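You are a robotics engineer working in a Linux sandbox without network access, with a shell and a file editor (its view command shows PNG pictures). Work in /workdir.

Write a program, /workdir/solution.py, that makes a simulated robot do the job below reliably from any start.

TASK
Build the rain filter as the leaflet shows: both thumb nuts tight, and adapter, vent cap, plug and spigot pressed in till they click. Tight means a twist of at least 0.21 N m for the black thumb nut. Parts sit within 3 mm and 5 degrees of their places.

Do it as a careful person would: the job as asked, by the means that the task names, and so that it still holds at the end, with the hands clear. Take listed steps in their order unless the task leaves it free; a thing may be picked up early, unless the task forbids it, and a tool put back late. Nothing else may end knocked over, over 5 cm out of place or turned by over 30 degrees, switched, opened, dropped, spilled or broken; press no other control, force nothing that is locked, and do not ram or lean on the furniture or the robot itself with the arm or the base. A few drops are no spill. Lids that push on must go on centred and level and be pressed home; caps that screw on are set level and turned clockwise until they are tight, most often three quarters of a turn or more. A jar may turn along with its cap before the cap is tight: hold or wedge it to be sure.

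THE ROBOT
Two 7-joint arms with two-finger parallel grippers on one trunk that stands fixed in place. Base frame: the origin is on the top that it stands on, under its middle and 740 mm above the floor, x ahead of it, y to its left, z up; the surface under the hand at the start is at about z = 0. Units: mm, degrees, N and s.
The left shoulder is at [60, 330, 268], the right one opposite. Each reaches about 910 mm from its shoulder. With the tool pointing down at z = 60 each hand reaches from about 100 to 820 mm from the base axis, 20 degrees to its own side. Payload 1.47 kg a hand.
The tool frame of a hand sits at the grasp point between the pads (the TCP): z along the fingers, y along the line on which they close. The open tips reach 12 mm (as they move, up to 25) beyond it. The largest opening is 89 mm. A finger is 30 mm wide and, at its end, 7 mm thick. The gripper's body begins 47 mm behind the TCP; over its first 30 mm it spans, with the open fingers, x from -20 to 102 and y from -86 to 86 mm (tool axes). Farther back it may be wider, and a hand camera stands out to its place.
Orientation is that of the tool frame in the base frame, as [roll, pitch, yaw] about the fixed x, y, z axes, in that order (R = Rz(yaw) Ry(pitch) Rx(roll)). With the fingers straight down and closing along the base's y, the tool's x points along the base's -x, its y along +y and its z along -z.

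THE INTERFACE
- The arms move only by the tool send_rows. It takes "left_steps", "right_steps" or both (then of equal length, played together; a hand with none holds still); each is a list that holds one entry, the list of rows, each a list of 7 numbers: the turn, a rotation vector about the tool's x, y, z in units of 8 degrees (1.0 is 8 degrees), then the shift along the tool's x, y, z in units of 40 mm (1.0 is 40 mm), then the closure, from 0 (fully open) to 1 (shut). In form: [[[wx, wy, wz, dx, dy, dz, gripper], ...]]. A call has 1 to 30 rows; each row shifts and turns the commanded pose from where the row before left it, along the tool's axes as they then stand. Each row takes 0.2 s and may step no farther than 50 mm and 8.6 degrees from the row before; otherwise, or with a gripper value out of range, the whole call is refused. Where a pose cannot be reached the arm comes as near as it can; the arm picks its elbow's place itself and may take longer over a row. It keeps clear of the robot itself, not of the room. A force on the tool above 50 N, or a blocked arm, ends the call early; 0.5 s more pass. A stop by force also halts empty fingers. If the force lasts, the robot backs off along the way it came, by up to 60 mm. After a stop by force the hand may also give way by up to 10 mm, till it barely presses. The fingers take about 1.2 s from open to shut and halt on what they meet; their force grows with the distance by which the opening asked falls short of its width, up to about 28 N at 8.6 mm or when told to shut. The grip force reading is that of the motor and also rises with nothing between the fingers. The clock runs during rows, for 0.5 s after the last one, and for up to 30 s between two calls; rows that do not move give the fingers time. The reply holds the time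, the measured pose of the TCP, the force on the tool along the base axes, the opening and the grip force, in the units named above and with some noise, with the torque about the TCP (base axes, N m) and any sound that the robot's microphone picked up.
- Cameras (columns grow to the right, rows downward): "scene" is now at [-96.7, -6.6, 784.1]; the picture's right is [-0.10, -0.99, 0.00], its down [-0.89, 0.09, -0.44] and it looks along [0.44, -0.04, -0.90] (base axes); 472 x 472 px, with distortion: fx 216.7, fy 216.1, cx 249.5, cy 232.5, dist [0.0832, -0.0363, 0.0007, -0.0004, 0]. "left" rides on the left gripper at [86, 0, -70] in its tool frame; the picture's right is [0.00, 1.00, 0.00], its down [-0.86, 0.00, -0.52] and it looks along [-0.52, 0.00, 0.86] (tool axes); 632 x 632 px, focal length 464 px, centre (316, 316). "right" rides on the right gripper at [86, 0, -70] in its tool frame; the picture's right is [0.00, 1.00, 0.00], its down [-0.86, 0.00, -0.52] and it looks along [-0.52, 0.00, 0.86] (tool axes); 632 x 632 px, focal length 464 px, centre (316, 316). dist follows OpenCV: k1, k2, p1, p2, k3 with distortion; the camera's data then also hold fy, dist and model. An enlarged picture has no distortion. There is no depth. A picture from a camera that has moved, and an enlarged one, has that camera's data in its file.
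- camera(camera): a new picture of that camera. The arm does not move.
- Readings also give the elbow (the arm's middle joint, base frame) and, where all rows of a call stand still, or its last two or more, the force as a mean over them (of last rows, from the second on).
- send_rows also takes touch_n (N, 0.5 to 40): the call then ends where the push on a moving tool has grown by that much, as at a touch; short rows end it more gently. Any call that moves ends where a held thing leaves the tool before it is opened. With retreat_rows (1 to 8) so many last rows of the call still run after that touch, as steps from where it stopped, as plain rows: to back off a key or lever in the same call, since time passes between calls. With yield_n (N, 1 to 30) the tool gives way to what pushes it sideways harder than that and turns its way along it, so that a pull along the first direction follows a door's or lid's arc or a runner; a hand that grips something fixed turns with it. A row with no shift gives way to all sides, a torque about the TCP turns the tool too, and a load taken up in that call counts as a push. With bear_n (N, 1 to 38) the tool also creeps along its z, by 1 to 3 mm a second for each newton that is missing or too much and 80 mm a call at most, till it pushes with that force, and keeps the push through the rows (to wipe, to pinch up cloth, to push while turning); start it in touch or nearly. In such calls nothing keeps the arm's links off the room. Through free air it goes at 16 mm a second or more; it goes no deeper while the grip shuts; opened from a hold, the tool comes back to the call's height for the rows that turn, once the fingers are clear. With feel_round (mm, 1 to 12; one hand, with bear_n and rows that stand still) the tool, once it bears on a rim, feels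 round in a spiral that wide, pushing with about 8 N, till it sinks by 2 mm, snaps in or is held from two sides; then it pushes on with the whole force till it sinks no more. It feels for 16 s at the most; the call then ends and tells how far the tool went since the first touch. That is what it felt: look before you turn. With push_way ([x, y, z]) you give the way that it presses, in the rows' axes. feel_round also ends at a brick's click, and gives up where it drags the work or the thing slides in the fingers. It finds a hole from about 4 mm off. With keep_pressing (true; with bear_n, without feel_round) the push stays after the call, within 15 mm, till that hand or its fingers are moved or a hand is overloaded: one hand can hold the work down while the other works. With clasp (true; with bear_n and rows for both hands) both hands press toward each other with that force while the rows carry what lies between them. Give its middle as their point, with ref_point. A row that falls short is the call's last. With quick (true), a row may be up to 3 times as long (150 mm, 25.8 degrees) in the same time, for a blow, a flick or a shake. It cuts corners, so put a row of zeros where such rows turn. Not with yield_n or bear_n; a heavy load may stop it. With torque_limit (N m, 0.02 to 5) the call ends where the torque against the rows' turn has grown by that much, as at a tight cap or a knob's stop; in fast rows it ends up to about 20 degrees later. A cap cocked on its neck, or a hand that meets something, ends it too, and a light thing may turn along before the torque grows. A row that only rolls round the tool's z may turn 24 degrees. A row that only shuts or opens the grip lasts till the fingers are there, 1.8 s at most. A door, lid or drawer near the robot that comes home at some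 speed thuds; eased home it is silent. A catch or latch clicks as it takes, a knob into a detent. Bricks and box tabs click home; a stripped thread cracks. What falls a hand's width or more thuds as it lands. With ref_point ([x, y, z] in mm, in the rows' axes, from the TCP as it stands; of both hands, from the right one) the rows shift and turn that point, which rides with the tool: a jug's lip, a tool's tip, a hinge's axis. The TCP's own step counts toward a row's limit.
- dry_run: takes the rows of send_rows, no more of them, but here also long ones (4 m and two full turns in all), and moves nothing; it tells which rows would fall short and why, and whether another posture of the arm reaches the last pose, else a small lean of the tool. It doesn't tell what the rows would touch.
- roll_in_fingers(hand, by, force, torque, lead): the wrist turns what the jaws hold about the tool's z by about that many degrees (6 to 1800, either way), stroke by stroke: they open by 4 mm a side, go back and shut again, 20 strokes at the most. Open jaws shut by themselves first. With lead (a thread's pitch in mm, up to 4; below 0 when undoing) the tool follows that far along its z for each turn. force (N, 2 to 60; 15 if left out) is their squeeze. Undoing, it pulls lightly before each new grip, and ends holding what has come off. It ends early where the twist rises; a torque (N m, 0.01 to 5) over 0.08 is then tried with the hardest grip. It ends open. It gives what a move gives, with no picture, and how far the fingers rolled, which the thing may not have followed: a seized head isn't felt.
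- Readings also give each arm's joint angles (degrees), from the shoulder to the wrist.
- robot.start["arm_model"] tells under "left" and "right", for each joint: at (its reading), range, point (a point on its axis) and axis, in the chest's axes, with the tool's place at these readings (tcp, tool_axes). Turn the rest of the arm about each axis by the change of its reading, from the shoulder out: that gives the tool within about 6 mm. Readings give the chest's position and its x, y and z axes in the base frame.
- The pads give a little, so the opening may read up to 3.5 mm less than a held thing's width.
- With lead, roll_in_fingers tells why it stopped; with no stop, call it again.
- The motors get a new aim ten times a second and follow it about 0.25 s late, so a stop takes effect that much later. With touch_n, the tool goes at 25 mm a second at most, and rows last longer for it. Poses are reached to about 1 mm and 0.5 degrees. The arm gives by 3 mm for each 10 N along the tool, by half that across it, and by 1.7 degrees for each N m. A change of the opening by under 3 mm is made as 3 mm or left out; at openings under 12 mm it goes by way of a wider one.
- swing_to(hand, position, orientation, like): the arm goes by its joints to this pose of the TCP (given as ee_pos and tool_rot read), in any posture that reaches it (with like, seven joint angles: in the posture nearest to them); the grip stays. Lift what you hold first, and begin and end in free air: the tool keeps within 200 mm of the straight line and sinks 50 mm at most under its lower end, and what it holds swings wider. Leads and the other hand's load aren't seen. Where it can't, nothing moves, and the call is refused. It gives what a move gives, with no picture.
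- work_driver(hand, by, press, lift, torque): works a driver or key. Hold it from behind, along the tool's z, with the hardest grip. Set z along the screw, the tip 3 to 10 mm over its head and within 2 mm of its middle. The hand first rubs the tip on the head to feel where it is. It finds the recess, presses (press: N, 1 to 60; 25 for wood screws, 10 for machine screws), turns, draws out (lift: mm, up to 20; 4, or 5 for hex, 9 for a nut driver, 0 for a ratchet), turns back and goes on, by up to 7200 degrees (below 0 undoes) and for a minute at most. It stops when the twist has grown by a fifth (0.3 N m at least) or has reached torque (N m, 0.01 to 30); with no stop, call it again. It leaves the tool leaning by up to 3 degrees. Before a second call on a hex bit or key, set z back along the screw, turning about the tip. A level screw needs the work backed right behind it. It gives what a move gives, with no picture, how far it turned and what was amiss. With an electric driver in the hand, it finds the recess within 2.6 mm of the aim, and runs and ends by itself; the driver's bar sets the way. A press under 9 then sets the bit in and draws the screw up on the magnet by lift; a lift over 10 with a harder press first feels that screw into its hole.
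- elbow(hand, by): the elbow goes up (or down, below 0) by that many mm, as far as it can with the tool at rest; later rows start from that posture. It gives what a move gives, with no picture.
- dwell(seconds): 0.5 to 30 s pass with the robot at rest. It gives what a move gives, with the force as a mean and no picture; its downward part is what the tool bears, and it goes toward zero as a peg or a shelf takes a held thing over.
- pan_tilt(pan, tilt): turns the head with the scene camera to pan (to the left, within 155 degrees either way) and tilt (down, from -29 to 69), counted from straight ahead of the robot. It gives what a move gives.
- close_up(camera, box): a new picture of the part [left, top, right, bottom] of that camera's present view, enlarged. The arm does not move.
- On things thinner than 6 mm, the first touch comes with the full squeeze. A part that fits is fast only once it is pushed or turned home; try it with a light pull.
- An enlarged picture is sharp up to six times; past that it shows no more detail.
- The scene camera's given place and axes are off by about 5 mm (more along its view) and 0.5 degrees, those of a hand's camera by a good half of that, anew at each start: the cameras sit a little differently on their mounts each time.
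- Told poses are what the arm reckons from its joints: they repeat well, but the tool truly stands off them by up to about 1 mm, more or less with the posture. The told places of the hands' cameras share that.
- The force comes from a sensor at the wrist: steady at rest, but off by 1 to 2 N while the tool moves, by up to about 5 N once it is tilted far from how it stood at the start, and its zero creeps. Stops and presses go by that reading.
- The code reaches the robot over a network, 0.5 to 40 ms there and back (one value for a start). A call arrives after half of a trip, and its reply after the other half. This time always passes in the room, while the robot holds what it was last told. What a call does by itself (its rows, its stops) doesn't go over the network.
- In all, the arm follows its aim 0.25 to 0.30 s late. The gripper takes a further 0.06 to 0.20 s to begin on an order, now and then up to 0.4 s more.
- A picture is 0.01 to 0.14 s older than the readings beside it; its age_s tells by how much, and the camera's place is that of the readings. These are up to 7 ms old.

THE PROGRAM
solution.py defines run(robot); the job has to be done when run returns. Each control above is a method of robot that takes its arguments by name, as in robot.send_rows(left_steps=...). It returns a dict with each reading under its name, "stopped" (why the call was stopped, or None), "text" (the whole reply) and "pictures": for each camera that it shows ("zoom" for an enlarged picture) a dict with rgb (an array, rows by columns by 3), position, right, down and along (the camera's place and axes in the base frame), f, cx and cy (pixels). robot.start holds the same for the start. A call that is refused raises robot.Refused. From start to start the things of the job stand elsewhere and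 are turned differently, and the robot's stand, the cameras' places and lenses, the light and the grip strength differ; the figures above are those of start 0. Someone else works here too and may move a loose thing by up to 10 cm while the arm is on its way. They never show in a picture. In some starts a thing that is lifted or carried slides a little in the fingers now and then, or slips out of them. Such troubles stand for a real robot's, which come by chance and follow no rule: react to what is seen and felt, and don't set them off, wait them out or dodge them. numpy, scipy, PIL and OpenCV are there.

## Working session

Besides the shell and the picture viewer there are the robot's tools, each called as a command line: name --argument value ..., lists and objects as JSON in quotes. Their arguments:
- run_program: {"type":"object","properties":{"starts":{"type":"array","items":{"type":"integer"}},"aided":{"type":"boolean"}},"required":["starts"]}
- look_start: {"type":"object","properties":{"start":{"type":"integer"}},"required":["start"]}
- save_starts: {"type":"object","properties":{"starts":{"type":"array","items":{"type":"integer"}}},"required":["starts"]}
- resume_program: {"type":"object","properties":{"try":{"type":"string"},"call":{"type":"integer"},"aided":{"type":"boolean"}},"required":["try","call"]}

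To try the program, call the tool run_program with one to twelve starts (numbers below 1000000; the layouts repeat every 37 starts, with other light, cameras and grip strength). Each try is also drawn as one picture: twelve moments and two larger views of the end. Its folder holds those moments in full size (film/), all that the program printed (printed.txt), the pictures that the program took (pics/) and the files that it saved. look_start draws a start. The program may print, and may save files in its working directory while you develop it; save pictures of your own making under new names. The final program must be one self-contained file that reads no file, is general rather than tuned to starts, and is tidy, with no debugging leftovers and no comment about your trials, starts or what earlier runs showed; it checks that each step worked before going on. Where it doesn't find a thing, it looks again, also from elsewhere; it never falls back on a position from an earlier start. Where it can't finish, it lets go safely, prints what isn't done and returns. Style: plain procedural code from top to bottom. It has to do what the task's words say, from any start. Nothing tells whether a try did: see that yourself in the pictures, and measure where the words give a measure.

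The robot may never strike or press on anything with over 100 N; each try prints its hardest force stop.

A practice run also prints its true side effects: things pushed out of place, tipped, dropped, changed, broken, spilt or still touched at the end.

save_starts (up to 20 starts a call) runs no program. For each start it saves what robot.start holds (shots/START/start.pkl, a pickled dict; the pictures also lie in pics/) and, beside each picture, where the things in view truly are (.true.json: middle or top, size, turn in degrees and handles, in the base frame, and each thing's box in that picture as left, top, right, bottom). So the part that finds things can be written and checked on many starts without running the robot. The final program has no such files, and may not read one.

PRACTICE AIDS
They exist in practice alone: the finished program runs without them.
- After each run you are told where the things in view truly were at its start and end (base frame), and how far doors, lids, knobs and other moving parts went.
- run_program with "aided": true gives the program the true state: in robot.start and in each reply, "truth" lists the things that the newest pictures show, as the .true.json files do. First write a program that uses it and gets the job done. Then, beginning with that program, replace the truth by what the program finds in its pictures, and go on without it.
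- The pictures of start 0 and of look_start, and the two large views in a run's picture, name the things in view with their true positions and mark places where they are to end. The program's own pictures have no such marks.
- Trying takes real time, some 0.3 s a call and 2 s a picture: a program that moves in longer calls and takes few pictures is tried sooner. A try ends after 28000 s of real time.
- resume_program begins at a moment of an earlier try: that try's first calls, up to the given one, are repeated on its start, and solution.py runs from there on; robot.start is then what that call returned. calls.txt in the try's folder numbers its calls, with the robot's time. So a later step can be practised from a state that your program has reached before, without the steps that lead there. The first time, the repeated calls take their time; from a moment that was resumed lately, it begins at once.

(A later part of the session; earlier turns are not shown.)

View /workdir/v/a.png

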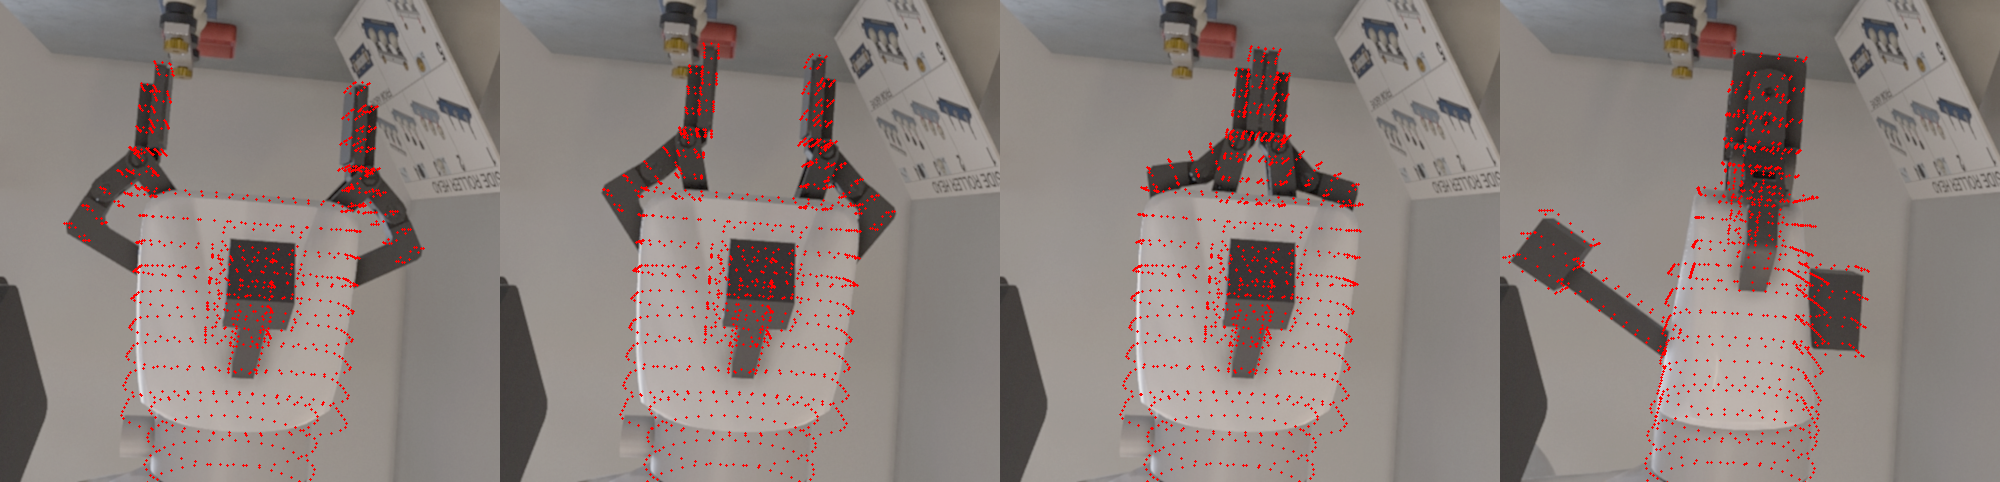

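```bash
cd /workdir; ls -la . src dev runs v | head -100; cat src/a_geometry.py
```

```text
.:
total 48
drwxr-xr-x  9 agent agent  4096 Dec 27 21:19 .
drwxr-xr-x 22 root  root   4096 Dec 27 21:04 ..
drwxr-xr-x  2 agent agent  4096 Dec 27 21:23 dev
drwxr-xr-x  2 agent agent  4096 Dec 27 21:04 pics
drwxr-xr-x  7 agent agent  4096 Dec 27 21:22 runs
drwxr-xr-x 39 agent agent  4096 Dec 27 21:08 shots
-rw-r--r--  1 agent agent 10614 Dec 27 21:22 solution.py
drwxr-xr-x  2 agent agent  4096 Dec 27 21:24 src
drwxr-xr-x  3 agent agent  4096 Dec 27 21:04 start0
drwxr-xr-x  2 agent agent  4096 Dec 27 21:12 v

dev:
total 36
drwxr-xr-x 2 agent agent 4096 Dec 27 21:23 .
drwxr-xr-x 9 agent agent 4096 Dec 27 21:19 ..
-rw-r--r-- 1 agent agent 1531 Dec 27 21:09 base0.py
-rw-r--r-- 1 agent agent 1160 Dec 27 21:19 cal0.pkl
-rw-r--r-- 1 agent agent  196 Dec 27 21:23 cal0l.pkl
-rw-r--r-- 1 agent agent 5029 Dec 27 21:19 calib0.py
-rw-r--r-- 1 agent agent 2079 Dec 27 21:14 geo.py
-rw-r--r-- 1 agent agent  555 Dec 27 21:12 mont.py

runs:
total 28
drwxr-xr-x 7 agent agent 4096 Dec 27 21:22 .
drwxr-xr-x 9 agent agent 4096 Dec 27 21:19 ..
drwxr-xr-x 4 agent agent 4096 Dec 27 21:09 003_start0
drwxr-xr-x 4 agent agent 4096 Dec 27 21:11 004_start0
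drwxr-xr-x 4 agent agent 4096 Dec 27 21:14 005_start0
drwxr-xr-x 4 agent agent 4096 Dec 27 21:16 006_start0
drwxr-xr-x 4 agent agent 4096 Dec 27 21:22 007_start0

src:
total 28
drwxr-xr-x 2 agent agent 4096 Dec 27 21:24 .
drwxr-xr-x 9 agent agent 4096 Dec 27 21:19 ..
-rw-r--r-- 1 agent agent 6551 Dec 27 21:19 a_geometry.py
-rw-r--r-- 1 agent agent 5116 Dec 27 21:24 b_shapes.py
-rw-r--r-- 1 agent agent 2955 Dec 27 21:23 c_arm.py

v:
total 14552
drwxr-xr-x 2 agent agent    4096 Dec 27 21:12 .
drwxr-xr-x 9 agent agent    4096 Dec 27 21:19 ..
-rw-r--r-- 1 agent agent  970272 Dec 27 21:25 a.png
-rw-r--r-- 1 agent agent  851217 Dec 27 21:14 b.png
-rw-r--r-- 1 agent agent 1874331 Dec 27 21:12 c.png
-rw-r--r-- 1 agent agent 2182151 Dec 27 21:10 leaflet.png
-rw-r--r-- 1 agent agent 3054123 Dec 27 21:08 scenes0.png
-rw-r--r-- 1 agent agent 2893732 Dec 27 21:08 scenes1.png
-rw-r--r-- 1 agent agent 3058738 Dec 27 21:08 scenes2.png
import cv2
import numpy as np
from scipy import ndimage
from scipy.optimize import least_squares
from scipy.spatial.transform import Rotation

UP = np.array([0.0, 0.0, 1.0])


# ---------------------------------------------------------------- poses (4 x 4, mm and degrees)

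def frame(place=(0, 0, 0), axes=None):
    pose = np.eye(4)
    pose[:3, 3] = place
    if axes is not None:
        pose[:3, :3] = axes
    return pose


def shift(x=0.0, y=0.0, z=0.0):
    return frame((x, y, z))


def turn(x=0.0, y=0.0, z=0.0):
    """The pose that turns by this rotation vector."""
    return frame(axes=cv2.Rodrigues(np.radians([float(x), float(y), float(z)]))[0])


def inverse(pose):
    return frame(-pose[:3, :3].T @ pose[:3, 3], pose[:3, :3].T)


def carry(pose, points):
    return np.asarray(points, float) @ pose[:3, :3].T + pose[:3, 3]


def turn_of(pose):
    return np.degrees(Rotation.from_matrix(pose[:3, :3]).as_rotvec())


def nudged(pose, by):
    """The pose shifted by by[:3] and turned by by[3:], both in its own axes."""
    return pose @ shift(*by[:3]) @ turn(*by[3:])


def unit(v):
    return v / np.maximum(np.linalg.norm(v, axis=-1, keepdims=True), 1e-9)


def heading(v):
    return np.degrees(np.arctan2(v[1], v[0]))


# ---------------------------------------------------------------- shapes: lists of prisms

def prism(half_x, half_y, low, high, corner=0.0, wall=0.0, at=None, edges=True):
    """An upright prism on a rounded rectangle; hollow if it has a wall."""
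    at = np.eye(4) if at is None else at
    return dict(half=np.array([half_x, half_y, (high - low) / 2]), corner=corner, wall=wall,
                at=at @ shift(z=(low + high) / 2), edges=edges)


def block(xs, ys, zs, **more):
    middle = shift(np.mean(xs), np.mean(ys))
    return prism(np.ptp(xs) / 2, np.ptp(ys) / 2, min(zs), max(zs), at=middle, **more)


def rod(radius, low, high, bore=0.0, **more):
    return prism(radius, radius, low, high, radius, radius - bore if bore else 0.0, **more)


def placed(shape, pose):
    return [dict(solid, at=pose @ solid["at"]) for solid in shape]


def distance(shape, points):
    """Signed distance of each point from the shape."""
    points = np.asarray(points, np.float32)
    nearest = np.full(points.shape[:-1], 1e3, np.float32)
    for solid in shape:
        at = solid["at"].astype(np.float32)
        local = np.abs((points - at[:3, 3]) @ at[:3, :3]) - solid["half"].astype(np.float32)
        x, y, z = local[..., 0] + solid["corner"], local[..., 1] + solid["corner"], local[..., 2]
        side = np.hypot(np.maximum(x, 0), np.maximum(y, 0)) + np.minimum(np.maximum(x, y), 0) - solid["corner"]
        if solid["wall"]:
            side = np.abs(side + solid["wall"] / 2) - solid["wall"] / 2
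        away = np.hypot(np.maximum(side, 0), np.maximum(z, 0)) + np.minimum(np.maximum(side, z), 0)
        nearest = np.minimum(nearest, away)
    return nearest


def loop(half_x, half_y, corner, step):
    """Points and tangents round a rounded rectangle."""
    points, tangents = [], []
    for k in range(4):
        out = np.array([np.cos(k * np.pi / 2), np.sin(k * np.pi / 2)])
        along = np.array([-out[1], out[0]])
        reach, span = ((half_x, half_y - corner), (half_y, half_x - corner))[k % 2]
        count = int(round(2 * span / step))
        for s in (np.arange(count) + 0.5) / max(count, 1) * 2 - 1:
            points.append(out * reach + along * span * s)
            tangents.append(along)
        count = int(np.ceil(corner * np.pi / 2 / step))
        for a in (np.arange(count) + 0.5) / max(count, 1) * np.pi / 2:
            points.append(out * (reach - corner + corner * np.cos(a)) + along * (span + corner * np.sin(a)))
            tangents.append(along * np.cos(a) - out * np.sin(a))
    return np.reshape(points, (-1, 2)), np.reshape(tangents, (-1, 2))


def outline(shape, eye, step):
    """Points and tangents on the edges of a shape, and on its contours as seen from eye."""
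    points, tangents = [], []
    for solid in shape:
        if not solid["edges"]:
            continue
        (half_x, half_y, half_z), corner, wall = solid["half"], solid["corner"], solid["wall"]
        seen_from = carry(inverse(solid["at"]), eye)
        own, ways = [], []
        if solid["edges"] == "ball":
            far = np.linalg.norm(seen_from)
            ring, way = loop(*[half_x * np.sqrt(1 - (half_x / far) ** 2)] * 3, step)
            across = unit(np.cross(seen_from, [0.6, 0.8, 0.0]))
            plane = np.array([across, np.cross(seen_from / far, across)])
            own, ways = [ring @ plane + seen_from * (half_x / far) ** 2], [way @ plane]
        else:
            for inset in (0.0, wall) if wall else (0.0,):
                ring, way = loop(half_x - inset, half_y - inset, max(corner - inset, 0), step)
                for z in {"top": [half_z], "sides": []}.get(solid["edges"], [-half_z, half_z]):
                    own.append(np.c_[ring, np.full(len(ring), z)])
                    ways.append(np.c_[way, np.zeros(len(ring))])
            posts = []
            if corner == 0:
                posts = [(half_x * a, half_y * b) for a in (-1, 1) for b in (-1, 1)]
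            elif corner == half_x == half_y and np.hypot(*seen_from[:2]) > corner:
                graze = np.arccos(corner / np.hypot(*seen_from[:2]))
                bearing = np.arctan2(seen_from[1], seen_from[0])
                posts = [(corner * np.cos(a), corner * np.sin(a)) for a in (bearing - graze, bearing + graze)]
            count = int(round(2 * half_z / step)) if solid["edges"] != "top" else 0
            for post in posts if count else []:
                own.append(np.c_[np.tile(post, (count, 1)), ((np.arange(count) + 0.5) / count * 2 - 1) * half_z])
                ways.append(np.tile(UP, (count, 1)))
        if own:
            points.append(carry(solid["at"], np.vstack(own)))
            tangents.append(np.vstack(ways) @ solid["at"][:3, :3].T)
    return np.vstack(points), np.vstack(tangents)


def in_sight(points, eye, shape):
    """Which points the shape does not hide from eye."""
    way = unit(eye - points)
    whole = np.linalg.norm(eye - points, axis=1)
    gone = np.full(len(points), 0.6)
    free = np.ones(len(points), bool)
    for k in range(26):
        active = np.flatnonzero(free & (gone < whole - 5))
        if not len(active):
            break
        gap = distance(shape, points[active] + way[active] * gone[active, None])
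        free[active] = gap > -0.08
        gone[active] += np.maximum(gap, 0.6 + 0.12 * k)
    return free
```

```bash
cd /workdir; cat src/b_shapes.py; cat src/c_arm.py; cat dev/base0.py; cat solution.py
```

```text
# ---------------------------------------------------------------- what the things look like

RIM = 94.0                     # top of the housing's walls
FLOOR = 20.0                   # its inner floor
BASKET_Y, BALL_Y, STUD_Y = 72.0, -82.0, 138.0
PORTS = {"plug": shift(-61, BASKET_Y, 42) @ turn(y=-90), "spigot": shift(-61, BALL_Y, 60) @ turn(y=-90)}
SLOTS = {"weir plate": 20.0, "coarse screen": -10.0, "fine screen": -40.0}

HOUSING = [prism(49, 114, 0, RIM, wall=4, edges="top"), prism(45, 110, 0, FLOOR, edges=False),
           rod(30, 0, 29.2, 27.9, at=shift(y=BASKET_Y), edges="top"), rod(23.5, 0, 45.2, 21.3, at=shift(y=BALL_Y), edges="top"),
           *[rod(13, -13, 0, 9.6, at=port, edges="top") for port in PORTS.values()],
           *[block((-12, 12), (side * 114, side * 150), (0, RIM), edges="top") for side in (-1, 1)],
           *[block((-12, 12), (side * 150, side * 172), (0, 6), edges=False) for side in (-1, 1)],
           *[rod(3.8, RIM, 108, at=shift(y=side * STUD_Y), edges=False) for side in (-1, 1)],
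           *[block((side * 39.5, side * 46), (-46.5, 26.5), (0, RIM), edges=False) for side in (-1, 1)]]
LID = [prism(49, 114, 0, 3, edges="top"), prism(6, 31, 3, 27, edges="top"),
       rod(28, 3, 20.5, 25.5, at=shift(y=BASKET_Y), edges="top"), rod(6.7, 3, 15.3, at=shift(y=BALL_Y), edges="top"),
       *[block((-14, 14), (side * 114, side * 152), (0, 3), edges="top") for side in (-1, 1)],
       *[rod(4.8, 0, 3, at=shift(y=side * STUD_Y), edges="top") for side in (-1, 1)]]
PLATE = [prism(44, 3, 0, 72)]
NUT = [rod(14.7, 4, 16, 4.3), rod(8, 0, 4, edges=False)]
STOPPER = [rod(13, 0, 22), rod(8, -10, 0), rod(6.8, -13, -10, edges=False)]
SHAPES = {
    "housing": HOUSING, "lid": LID, "weir plate": PLATE, "coarse screen": PLATE, "fine screen": PLATE,
    "basket": [rod(28, 58, 72, 25.7), rod(24.3, 0, 8), rod(26, 8, 58, 24, edges=False)],
    "ball": [rod(18, -18, 18, edges="ball")],
    "first nut": NUT, "second nut": NUT,
    "adapter": [prism(40.3, 28.9, 20, 43, 11, 2.6), rod(24.5, 0, 20, 20.5)],
    "vent cap": [rod(12, 0, 16), rod(8, 16, 19, edges=False)],
    "plug": STOPPER, "spigot": STOPPER + [rod(6.5, 22, 41)],
    "stand": [prism(47, 100, 0, 50)],
    "rack": [prism(54, 62, 0, 8), *[block((side * 45, side * 53), (-62, 62), (8, 46)) for side in (-1, 1)]],
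    "board": [prism(105, 70, 0, 8, edges="top"), rod(12.5, 8, 13.5, 8.5, at=shift(67.5, 36), edges="top"),
              *[rod(3.5, 8, 16.5, at=shift(5, y), edges="top") for y in (-36, 36)],
              *[block((-85, -52), (y - 2, y + 2), (8, 12.5), edges="top") for y in (-44, -28, 28, 44)]],
    "leaflet": [prism(148, 210, -3, 0, at=turn(y=-63) @ shift(148), edges="top"), block((20, 193), (-210, 210), (0, 30), edges=False)],
}
BENCH = [block((-500, 1500), (-2000, 2000), (-100, 0))]
STAND = [rod(50, 0, 50), rod(36, 50, 85), block((-80, 67), (-32, 32), (80, 103)),
         rod(16, 0, 720, at=shift(-12, 0, 100) @ turn(y=-9)), block((-160, -70), (-45, 45), (740, 830))]


def tip_reach(opening):
    """How far the finger tips reach beyond the TCP."""
    return np.sqrt(54.7 ** 2 - (opening / 2 - 9.4) ** 2) - 29.7


def finger_shape(opening):
    tip, inner = tip_reach(opening), opening / 2
    knuckle = np.array([np.interp(opening, (0, 45, 89), (51, 70, 86)), np.interp(opening, (0, 45, 89), (-37, -49, -66))])
    solids = []
    for side in (-1, 1):
        link = (knuckle - (inner + 13, tip - 43)) * (side, 1)
        at = shift(0, side * (inner + 13), tip - 43) @ turn(x=-np.degrees(np.arctan2(link[0], link[1])))
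        solids += [block((-15.3, 15.3), (side * inner, side * (inner + 7)), (tip - 41, tip)),
                   block((-9, 9), (side * (inner + 7), side * (inner + 13)), (tip - 41, tip - 10), edges=False),
                   block((-15, 15), (side * (inner + 3), side * (inner + 15)), (-50, tip - 41), edges=False),
                   block((-8, 8), (0, side * 12), (0, np.hypot(*link)), edges=False) | dict(at=at @ shift(0, side * 6, np.hypot(*link) / 2))]
    return solids


def hand_shape(opening):
    return finger_shape(opening) + [prism(26, 52, -85, -47, 10), prism(36, 52, -150, -85, 25), rod(40, -200, -150),
                                    block((-57, -28), (-17, 17), (-119, -79)),
                                    prism(14, 14, -13, 13, at=shift(91, 0, -80) @ turn(y=-31)),
                                    prism(30, 6, -6, 6, at=shift(58, 0, -104) @ turn(y=-31))]


def skin(shape, step):
    """Points spread over the surface of a shape."""
    points = []
    for solid in shape:
        half_x, half_y, half_z = solid["half"]
        ring = np.vstack([loop(half_x, half_y, solid["corner"], step)[0],
                          [(a * half_x, b * half_y) for a in (-1, 1) for b in (-1, 1)] if not solid["corner"] else np.zeros((0, 2))])
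        layers = [np.c_[ring, np.full(len(ring), z)] for z in np.linspace(-half_z, half_z, int(half_z / step) + 2)]
        if solid["edges"] == "ball":
            layers = [unit(layer) * half_x for layer in layers]
        points.append(carry(solid["at"], np.vstack(layers)))
    return np.vstack(points)


# ---------------------------------------------------------------- the arms' geometry

def chain(arm, angles):
    """For each row of joint angles, how each of the seven links stands against the start."""
    change = np.radians(np.atleast_2d(angles) - arm["at"])
    links, total = [], np.eye(4)
    for k in range(7):
        cross = np.cross(np.eye(3), arm["axis"][k])
        step = np.tile(np.eye(4), (len(change), 1, 1))
        step[:, :3, :3] += np.sin(change[:, k, None, None]) * cross + (1 - np.cos(change[:, k, None, None])) * (cross @ cross)
        step[:, :3, 3] = arm["point"][k] - step[:, :3, :3] @ arm["point"][k]
        total = total @ step
        links.append(total)
    return np.stack(links, 1)


def tool_poses(arm, angles):
    return chain(arm, angles)[:, 6] @ arm["tool"]


def describe_arm(start, hand):
    """Joint axes and a string of balls that wraps the links, as they stand at the start."""
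    model = start["arm_model"][hand]
    chest = frame(start["chest position"], np.transpose(start["chest axes"]))
    point, axis = carry(chest, model["point"]), unit(np.array(model["axis"]) @ chest[:3, :3].T)
    arm = dict(at=np.array(model["at"]), range=np.array(model["range"]), point=point, axis=axis,
               tool=frame(start[hand + "_ee_pos"], Rotation.from_euler("xyz", start[hand + "_tool_rot"], degrees=True).as_matrix()))
    shoulder, top, elbow, wrist, knuckle = point[1], point[2], point[3], point[4], point[6]
    upper, fore = unit(top - shoulder), axis[4] * np.sign(axis[4] @ (wrist - elbow))
    bend = wrist - fore * (fore @ (wrist - elbow))
    side = 1 if hand == "right" else -1
    shoulder_side, elbow_side, wrist_side = side * axis[1], -side * axis[3], side * axis[5]
    spans = [(0, shoulder - 120 * UP, shoulder, 47),
             (1, shoulder + 80 * shoulder_side, shoulder + 75 * shoulder_side + 70 * upper, 48),
             (1, shoulder + 55 * shoulder_side + 100 * upper, shoulder + 150 * upper, 47),
             (2, shoulder + 190 * upper, elbow, 46),
             (3, elbow + 70 * elbow_side, bend + 60 * elbow_side + 60 * fore, 44),
             (3, bend + 40 * elbow_side + 90 * fore, bend + 140 * fore, 44),
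             (4, bend + 180 * fore, wrist - 100 * fore, 42),
             (4, wrist - 70 * fore + 30 * wrist_side, wrist + 45 * wrist_side, 36),
             (5, wrist, knuckle, 42), (5, knuckle, knuckle - 105 * arm["tool"][:3, 2], 42)]
    balls = []
    for link, begin, end, radius in spans:
        for part in np.linspace(0, 1, int(np.linalg.norm(end - begin) / 45) + 2):
            balls.append([link, radius, *(begin + part * (end - begin))])
    balls = np.array(balls)
    arm.update(ball_link=balls[:, 0].astype(int), ball_radius=balls[:, 1], ball_place=balls[:, 2:])
    return arm


def link_balls(arm, angles):
    links = chain(arm, angles)[:, arm["ball_link"]]
    return np.einsum("nbij,bj->nbi", links[..., :3, :3], arm["ball_place"]) + links[..., :3, 3]
import numpy as np, cv2, pickle, time
from scipy.spatial.transform import Rotation as Rot
S={}
def note(r):
    S['r']=r
    return r
def pose(hand):
    r=S['r']
    return np.array(r[hand+'_ee_pos'],float), Rot.from_euler('xyz',r[hand+'_tool_rot'],degrees=True).as_matrix()
def rows_to(p0,R0,p1,R1,g,step=40,turn=8):
    rv=Rot.from_matrix(R0.T@R1).as_rotvec()
    n=int(max(1,np.ceil(np.linalg.norm(p1-p0)/step),np.ceil(np.degrees(np.linalg.norm(rv))/turn)))
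    rows=[];R=R0
    for i in range(n):
        d=R.T@((p1-p0)/n)
        rows.append(list(np.degrees(rv)/n/8)+list(d/40)+[g])
        R=R@Rot.from_rotvec(rv/n).as_matrix()
    return [[float(v) for v in r] for r in rows]
def move(robot,hand,p,R,g=0,step=40,**kw):
    p0,R0=pose(hand)
    rows=rows_to(p0,R0,np.array(p,float),R,g,step)
    for i in range(0,len(rows),30):
        r=note(robot.send_rows(**{hand+'_steps':[rows[i:i+30]]},**kw))
        if r['stopped']: print('stopped',r['stopped']);break
    q,Q=pose(hand)
    print(hand,'move',np.round(p,1),'err',np.round(q-p,1),round(np.degrees(Rot.from_matrix(Q.T@R).magnitude()),1),r[hand+'_joint angles'],'t',r['time_s'])
    return r
def down(yaw,pitch=0):
    """tool down; yaw = heading of tool x in base; pitch turns about tool y"""
    return Rot.from_euler('z',yaw,degrees=True).as_matrix()@np.diag([1.,-1,-1])@Rot.from_euler('y',pitch,degrees=True).as_matrix()
CAM=np.array([86.,0,-70]); ALONG=np.array([-0.516,0,0.8566])
def look_pose(target,dist,R):
    return np.array(target,float)-R@ALONG*dist-R@CAM
import cv2
import numpy as np
from scipy import ndimage
from scipy.optimize import least_squares
from scipy.spatial.transform import Rotation

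UP = np.array([0.0, 0.0, 1.0])


# ---------------------------------------------------------------- poses (4 x 4, mm and degrees)

def frame(place=(0, 0, 0), axes=None):
    pose = np.eye(4)
    pose[:3, 3] = place
    if axes is not None:
        pose[:3, :3] = axes
    return pose


def shift(x=0.0, y=0.0, z=0.0):
    return frame((x, y, z))


def turn(x=0.0, y=0.0, z=0.0):
    """The pose that turns by this rotation vector."""
    return frame(axes=cv2.Rodrigues(np.radians([float(x), float(y), float(z)]))[0])


def inverse(pose):
    return frame(-pose[:3, :3].T @ pose[:3, 3], pose[:3, :3].T)


def carry(pose, points):
    return np.asarray(points, float) @ pose[:3, :3].T + pose[:3, 3]


def turn_of(pose):
    return np.degrees(Rotation.from_matrix(pose[:3, :3]).as_rotvec())


def nudged(pose, by):
    """The pose shifted by by[:3] and turned by by[3:], both in its own axes."""
    return pose @ shift(*by[:3]) @ turn(*by[3:])


def unit(v):
    return v / np.maximum(np.linalg.norm(v, axis=-1, keepdims=True), 1e-9)


def heading(v):
    return np.degrees(np.arctan2(v[1], v[0]))


# ---------------------------------------------------------------- shapes: lists of prisms

def prism(half_x, half_y, low, high, corner=0.0, wall=0.0, at=None, edges=True):
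    """An upright prism on a rounded rectangle; hollow if it has a wall."""
    at = np.eye(4) if at is None else at
    return dict(half=np.array([half_x, half_y, (high - low) / 2]), corner=corner, wall=wall,
                at=at @ shift(z=(low + high) / 2), edges=edges)


def block(xs, ys, zs, **more):
    middle = shift(np.mean(xs), np.mean(ys))
    return prism(np.ptp(xs) / 2, np.ptp(ys) / 2, min(zs), max(zs), at=middle, **more)


def rod(radius, low, high, bore=0.0, **more):
    return prism(radius, radius, low, high, radius, radius - bore if bore else 0.0, **more)


def placed(shape, pose):
    return [dict(solid, at=pose @ solid["at"]) for solid in shape]


def distance(shape, points):
    """Signed distance of each point from the shape."""
    points = np.asarray(points, np.float32)
    nearest = np.full(points.shape[:-1], 1e3, np.float32)
    for solid in shape:
        at = solid["at"].astype(np.float32)
        local = np.abs((points - at[:3, 3]) @ at[:3, :3]) - solid["half"].astype(np.float32)
        x, y, z = local[..., 0] + solid["corner"], local[..., 1] + solid["corner"], local[..., 2]
        side = np.hypot(np.maximum(x, 0), np.maximum(y, 0)) + np.minimum(np.maximum(x, y), 0) - solid["corner"]
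        if solid["wall"]:
            side = np.abs(side + solid["wall"] / 2) - solid["wall"] / 2
        away = np.hypot(np.maximum(side, 0), np.maximum(z, 0)) + np.minimum(np.maximum(side, z), 0)
        nearest = np.minimum(nearest, away)
    return nearest


def loop(half_x, half_y, corner, step):
    """Points and tangents round a rounded rectangle."""
    points, tangents = [], []
    for k in range(4):
        out = np.array([np.cos(k * np.pi / 2), np.sin(k * np.pi / 2)])
        along = np.array([-out[1], out[0]])
        reach, span = ((half_x, half_y - corner), (half_y, half_x - corner))[k % 2]
        count = int(round(2 * span / step))
        for s in (np.arange(count) + 0.5) / max(count, 1) * 2 - 1:
            points.append(out * reach + along * span * s)
            tangents.append(along)
        count = int(np.ceil(corner * np.pi / 2 / step))
        for a in (np.arange(count) + 0.5) / max(count, 1) * np.pi / 2:
            points.append(out * (reach - corner + corner * np.cos(a)) + along * (span + corner * np.sin(a)))
            tangents.append(along * np.cos(a) - out * np.sin(a))
    return np.reshape(points, (-1, 2)), np.reshape(tangents, (-1, 2))


def outline(shape, eye, step):
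    """Points and tangents on the edges of a shape, and on its contours as seen from eye."""
    points, tangents = [], []
    for solid in shape:
        if not solid["edges"]:
            continue
        (half_x, half_y, half_z), corner, wall = solid["half"], solid["corner"], solid["wall"]
        seen_from = carry(inverse(solid["at"]), eye)
        own, ways = [], []
        if solid["edges"] == "ball":
            far = np.linalg.norm(seen_from)
            ring, way = loop(*[half_x * np.sqrt(1 - (half_x / far) ** 2)] * 3, step)
            across = unit(np.cross(seen_from, [0.6, 0.8, 0.0]))
            plane = np.array([across, np.cross(seen_from / far, across)])
            own, ways = [ring @ plane + seen_from * (half_x / far) ** 2], [way @ plane]
        else:
            for inset in (0.0, wall) if wall else (0.0,):
                ring, way = loop(half_x - inset, half_y - inset, max(corner - inset, 0), step)
                for z in {"top": [half_z], "sides": []}.get(solid["edges"], [-half_z, half_z]):
                    own.append(np.c_[ring, np.full(len(ring), z)])
                    ways.append(np.c_[way, np.zeros(len(ring))])
            posts = []
            if corner == 0:
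                posts = [(half_x * a, half_y * b) for a in (-1, 1) for b in (-1, 1)]
            elif corner == half_x == half_y and np.hypot(*seen_from[:2]) > corner:
                graze = np.arccos(corner / np.hypot(*seen_from[:2]))
                bearing = np.arctan2(seen_from[1], seen_from[0])
                posts = [(corner * np.cos(a), corner * np.sin(a)) for a in (bearing - graze, bearing + graze)]
            count = int(round(2 * half_z / step)) if solid["edges"] != "top" else 0
            for post in posts if count else []:
                own.append(np.c_[np.tile(post, (count, 1)), ((np.arange(count) + 0.5) / count * 2 - 1) * half_z])
                ways.append(np.tile(UP, (count, 1)))
        if own:
            points.append(carry(solid["at"], np.vstack(own)))
            tangents.append(np.vstack(ways) @ solid["at"][:3, :3].T)
    return np.vstack(points), np.vstack(tangents)


def in_sight(points, eye, shape):
    """Which points the shape does not hide from eye."""
    way = unit(eye - points)
    whole = np.linalg.norm(eye - points, axis=1)
    gone = np.full(len(points), 0.6)
    free = np.ones(len(points), bool)
    for k in range(26):
        active = np.flatnonzero(free & (gone < whole - 5))
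        if not len(active):
            break
        gap = distance(shape, points[active] + way[active] * gone[active, None])
        free[active] = gap > -0.08
        gone[active] += np.maximum(gap, 0.6 + 0.12 * k)
    return free


# ---------------------------------------------------------------- the arms' geometry

def chain(arm, angles):
    """For each row of joint angles, how each of the seven links stands against the start."""
    change = np.radians(np.atleast_2d(angles) - arm["at"])
    links, total = [], np.eye(4)
    for k in range(7):
        cross = np.cross(np.eye(3), arm["axis"][k])
        step = np.tile(np.eye(4), (len(change), 1, 1))
        step[:, :3, :3] += np.sin(change[:, k, None, None]) * cross + (1 - np.cos(change[:, k, None, None])) * (cross @ cross)
        step[:, :3, 3] = arm["point"][k] - step[:, :3, :3] @ arm["point"][k]
        total = total @ step
        links.append(total)
    return np.stack(links, 1)


def tool_poses(arm, angles):
    return chain(arm, angles)[:, 6] @ arm["tool"]


def describe_arm(start, hand):
    """Joint axes and a string of balls that wraps the links, as they stand at the start."""
    model = start["arm_model"][hand]
    chest = frame(start["chest position"], np.transpose(start["chest axes"]))
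    point, axis = carry(chest, model["point"]), unit(np.array(model["axis"]) @ chest[:3, :3].T)
    arm = dict(at=np.array(model["at"]), range=np.array(model["range"]), point=point, axis=axis,
               tool=frame(start[hand + "_ee_pos"], Rotation.from_euler("xyz", start[hand + "_tool_rot"], degrees=True).as_matrix()))
    shoulder, top, elbow, wrist, knuckle = point[1], point[2], point[3], point[4], point[6]
    upper, fore = unit(top - shoulder), axis[4] * np.sign(axis[4] @ (wrist - elbow))
    bend = wrist - fore * (fore @ (wrist - elbow))
    spans = [(0, shoulder - 120 * UP, shoulder, 48), (0, shoulder, shoulder + 20 * axis[1], 48),
             (1, shoulder + 70 * axis[1], shoulder + 70 * axis[1] + 50 * upper, 48),
             (1, shoulder + 70 * axis[1] + 50 * upper, shoulder + 150 * upper, 48),
             (2, shoulder + 180 * upper, elbow, 48), (3, elbow - 60 * axis[3], bend - 40 * axis[3] + 60 * fore, 46),
             (3, bend - 40 * axis[3] + 60 * fore, bend + 140 * fore, 44),
             (4, bend + 170 * fore, wrist - 100 * fore, 42), (4, wrist - 100 * fore, wrist + 45 * axis[5], 40),
             (5, wrist, knuckle, 44), (5, knuckle, knuckle - 80 * arm["tool"][:3, 2], 44)]
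    balls = []
    for link, begin, end, radius in spans:
        for part in np.linspace(0, 1, int(np.linalg.norm(end - begin) / 45) + 2):
            balls.append([link, radius, *(begin + part * (end - begin))])
    balls = np.array(balls)
    arm.update(ball_link=balls[:, 0].astype(int), ball_radius=balls[:, 1], ball_place=balls[:, 2:])
    return arm


def link_balls(arm, angles):
    links = chain(arm, angles)[:, arm["ball_link"]]
    return np.einsum("nbij,bj->nbi", links[..., :3, :3], arm["ball_place"]) + links[..., :3, 3]
import json
def run(robot):
    arms={h:describe_arm(robot.start,h) for h in('left','right')}
    log=[]
    def go(h,q):
        T=tool_poses(arms[h],q)[0]
        try:
            r=robot.swing_to(hand=h,position=T[:3,3].tolist(),orientation=Rotation.from_matrix(T[:3,:3]).as_euler('xyz',degrees=True).tolist(),like=q)
            print(h,q,r[h+'_joint angles'],r[h+'_ee_pos'],T[:3,3].round(1),r['time_s'])
        except robot.Refused as e: print(h,q,'refused',e)
    def snap(c):
        r=robot.dwell(seconds=0.5); robot.camera(camera=c); log.append(r['right_joint angles'])
    go('left',[0,-30,0,120,0,90,0]); go('right',[0,-30,0,120,0,90,0])
    for q in([0,-30,0,120,0,90,0],):
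        T=frame((230,330,400))@turn(z=90)@turn(x=180)@turn(y=-59)
        r=robot.swing_to(hand='left',position=T[:3,3].tolist(),orientation=Rotation.from_matrix(T[:3,:3]).as_euler('xyz',degrees=True).tolist(),like=[0,-30,0,120,0,90,90]); print(r['left_joint angles'])
    snap('left')
    go('right',[90,-20,0,150,0,50,0]); snap('left')
    go('right',[-90,-20,0,110,0,90,0]); snap('left')
    go('right',[45,-60,0,160,0,80,0]); snap('left')
    go('right',[0,30,0,90,0,60,90]); snap('left')
    robot.pan_tilt(pan=-50,tilt=50); snap('scene')
    json.dump(log,open('log.json','w'))
```

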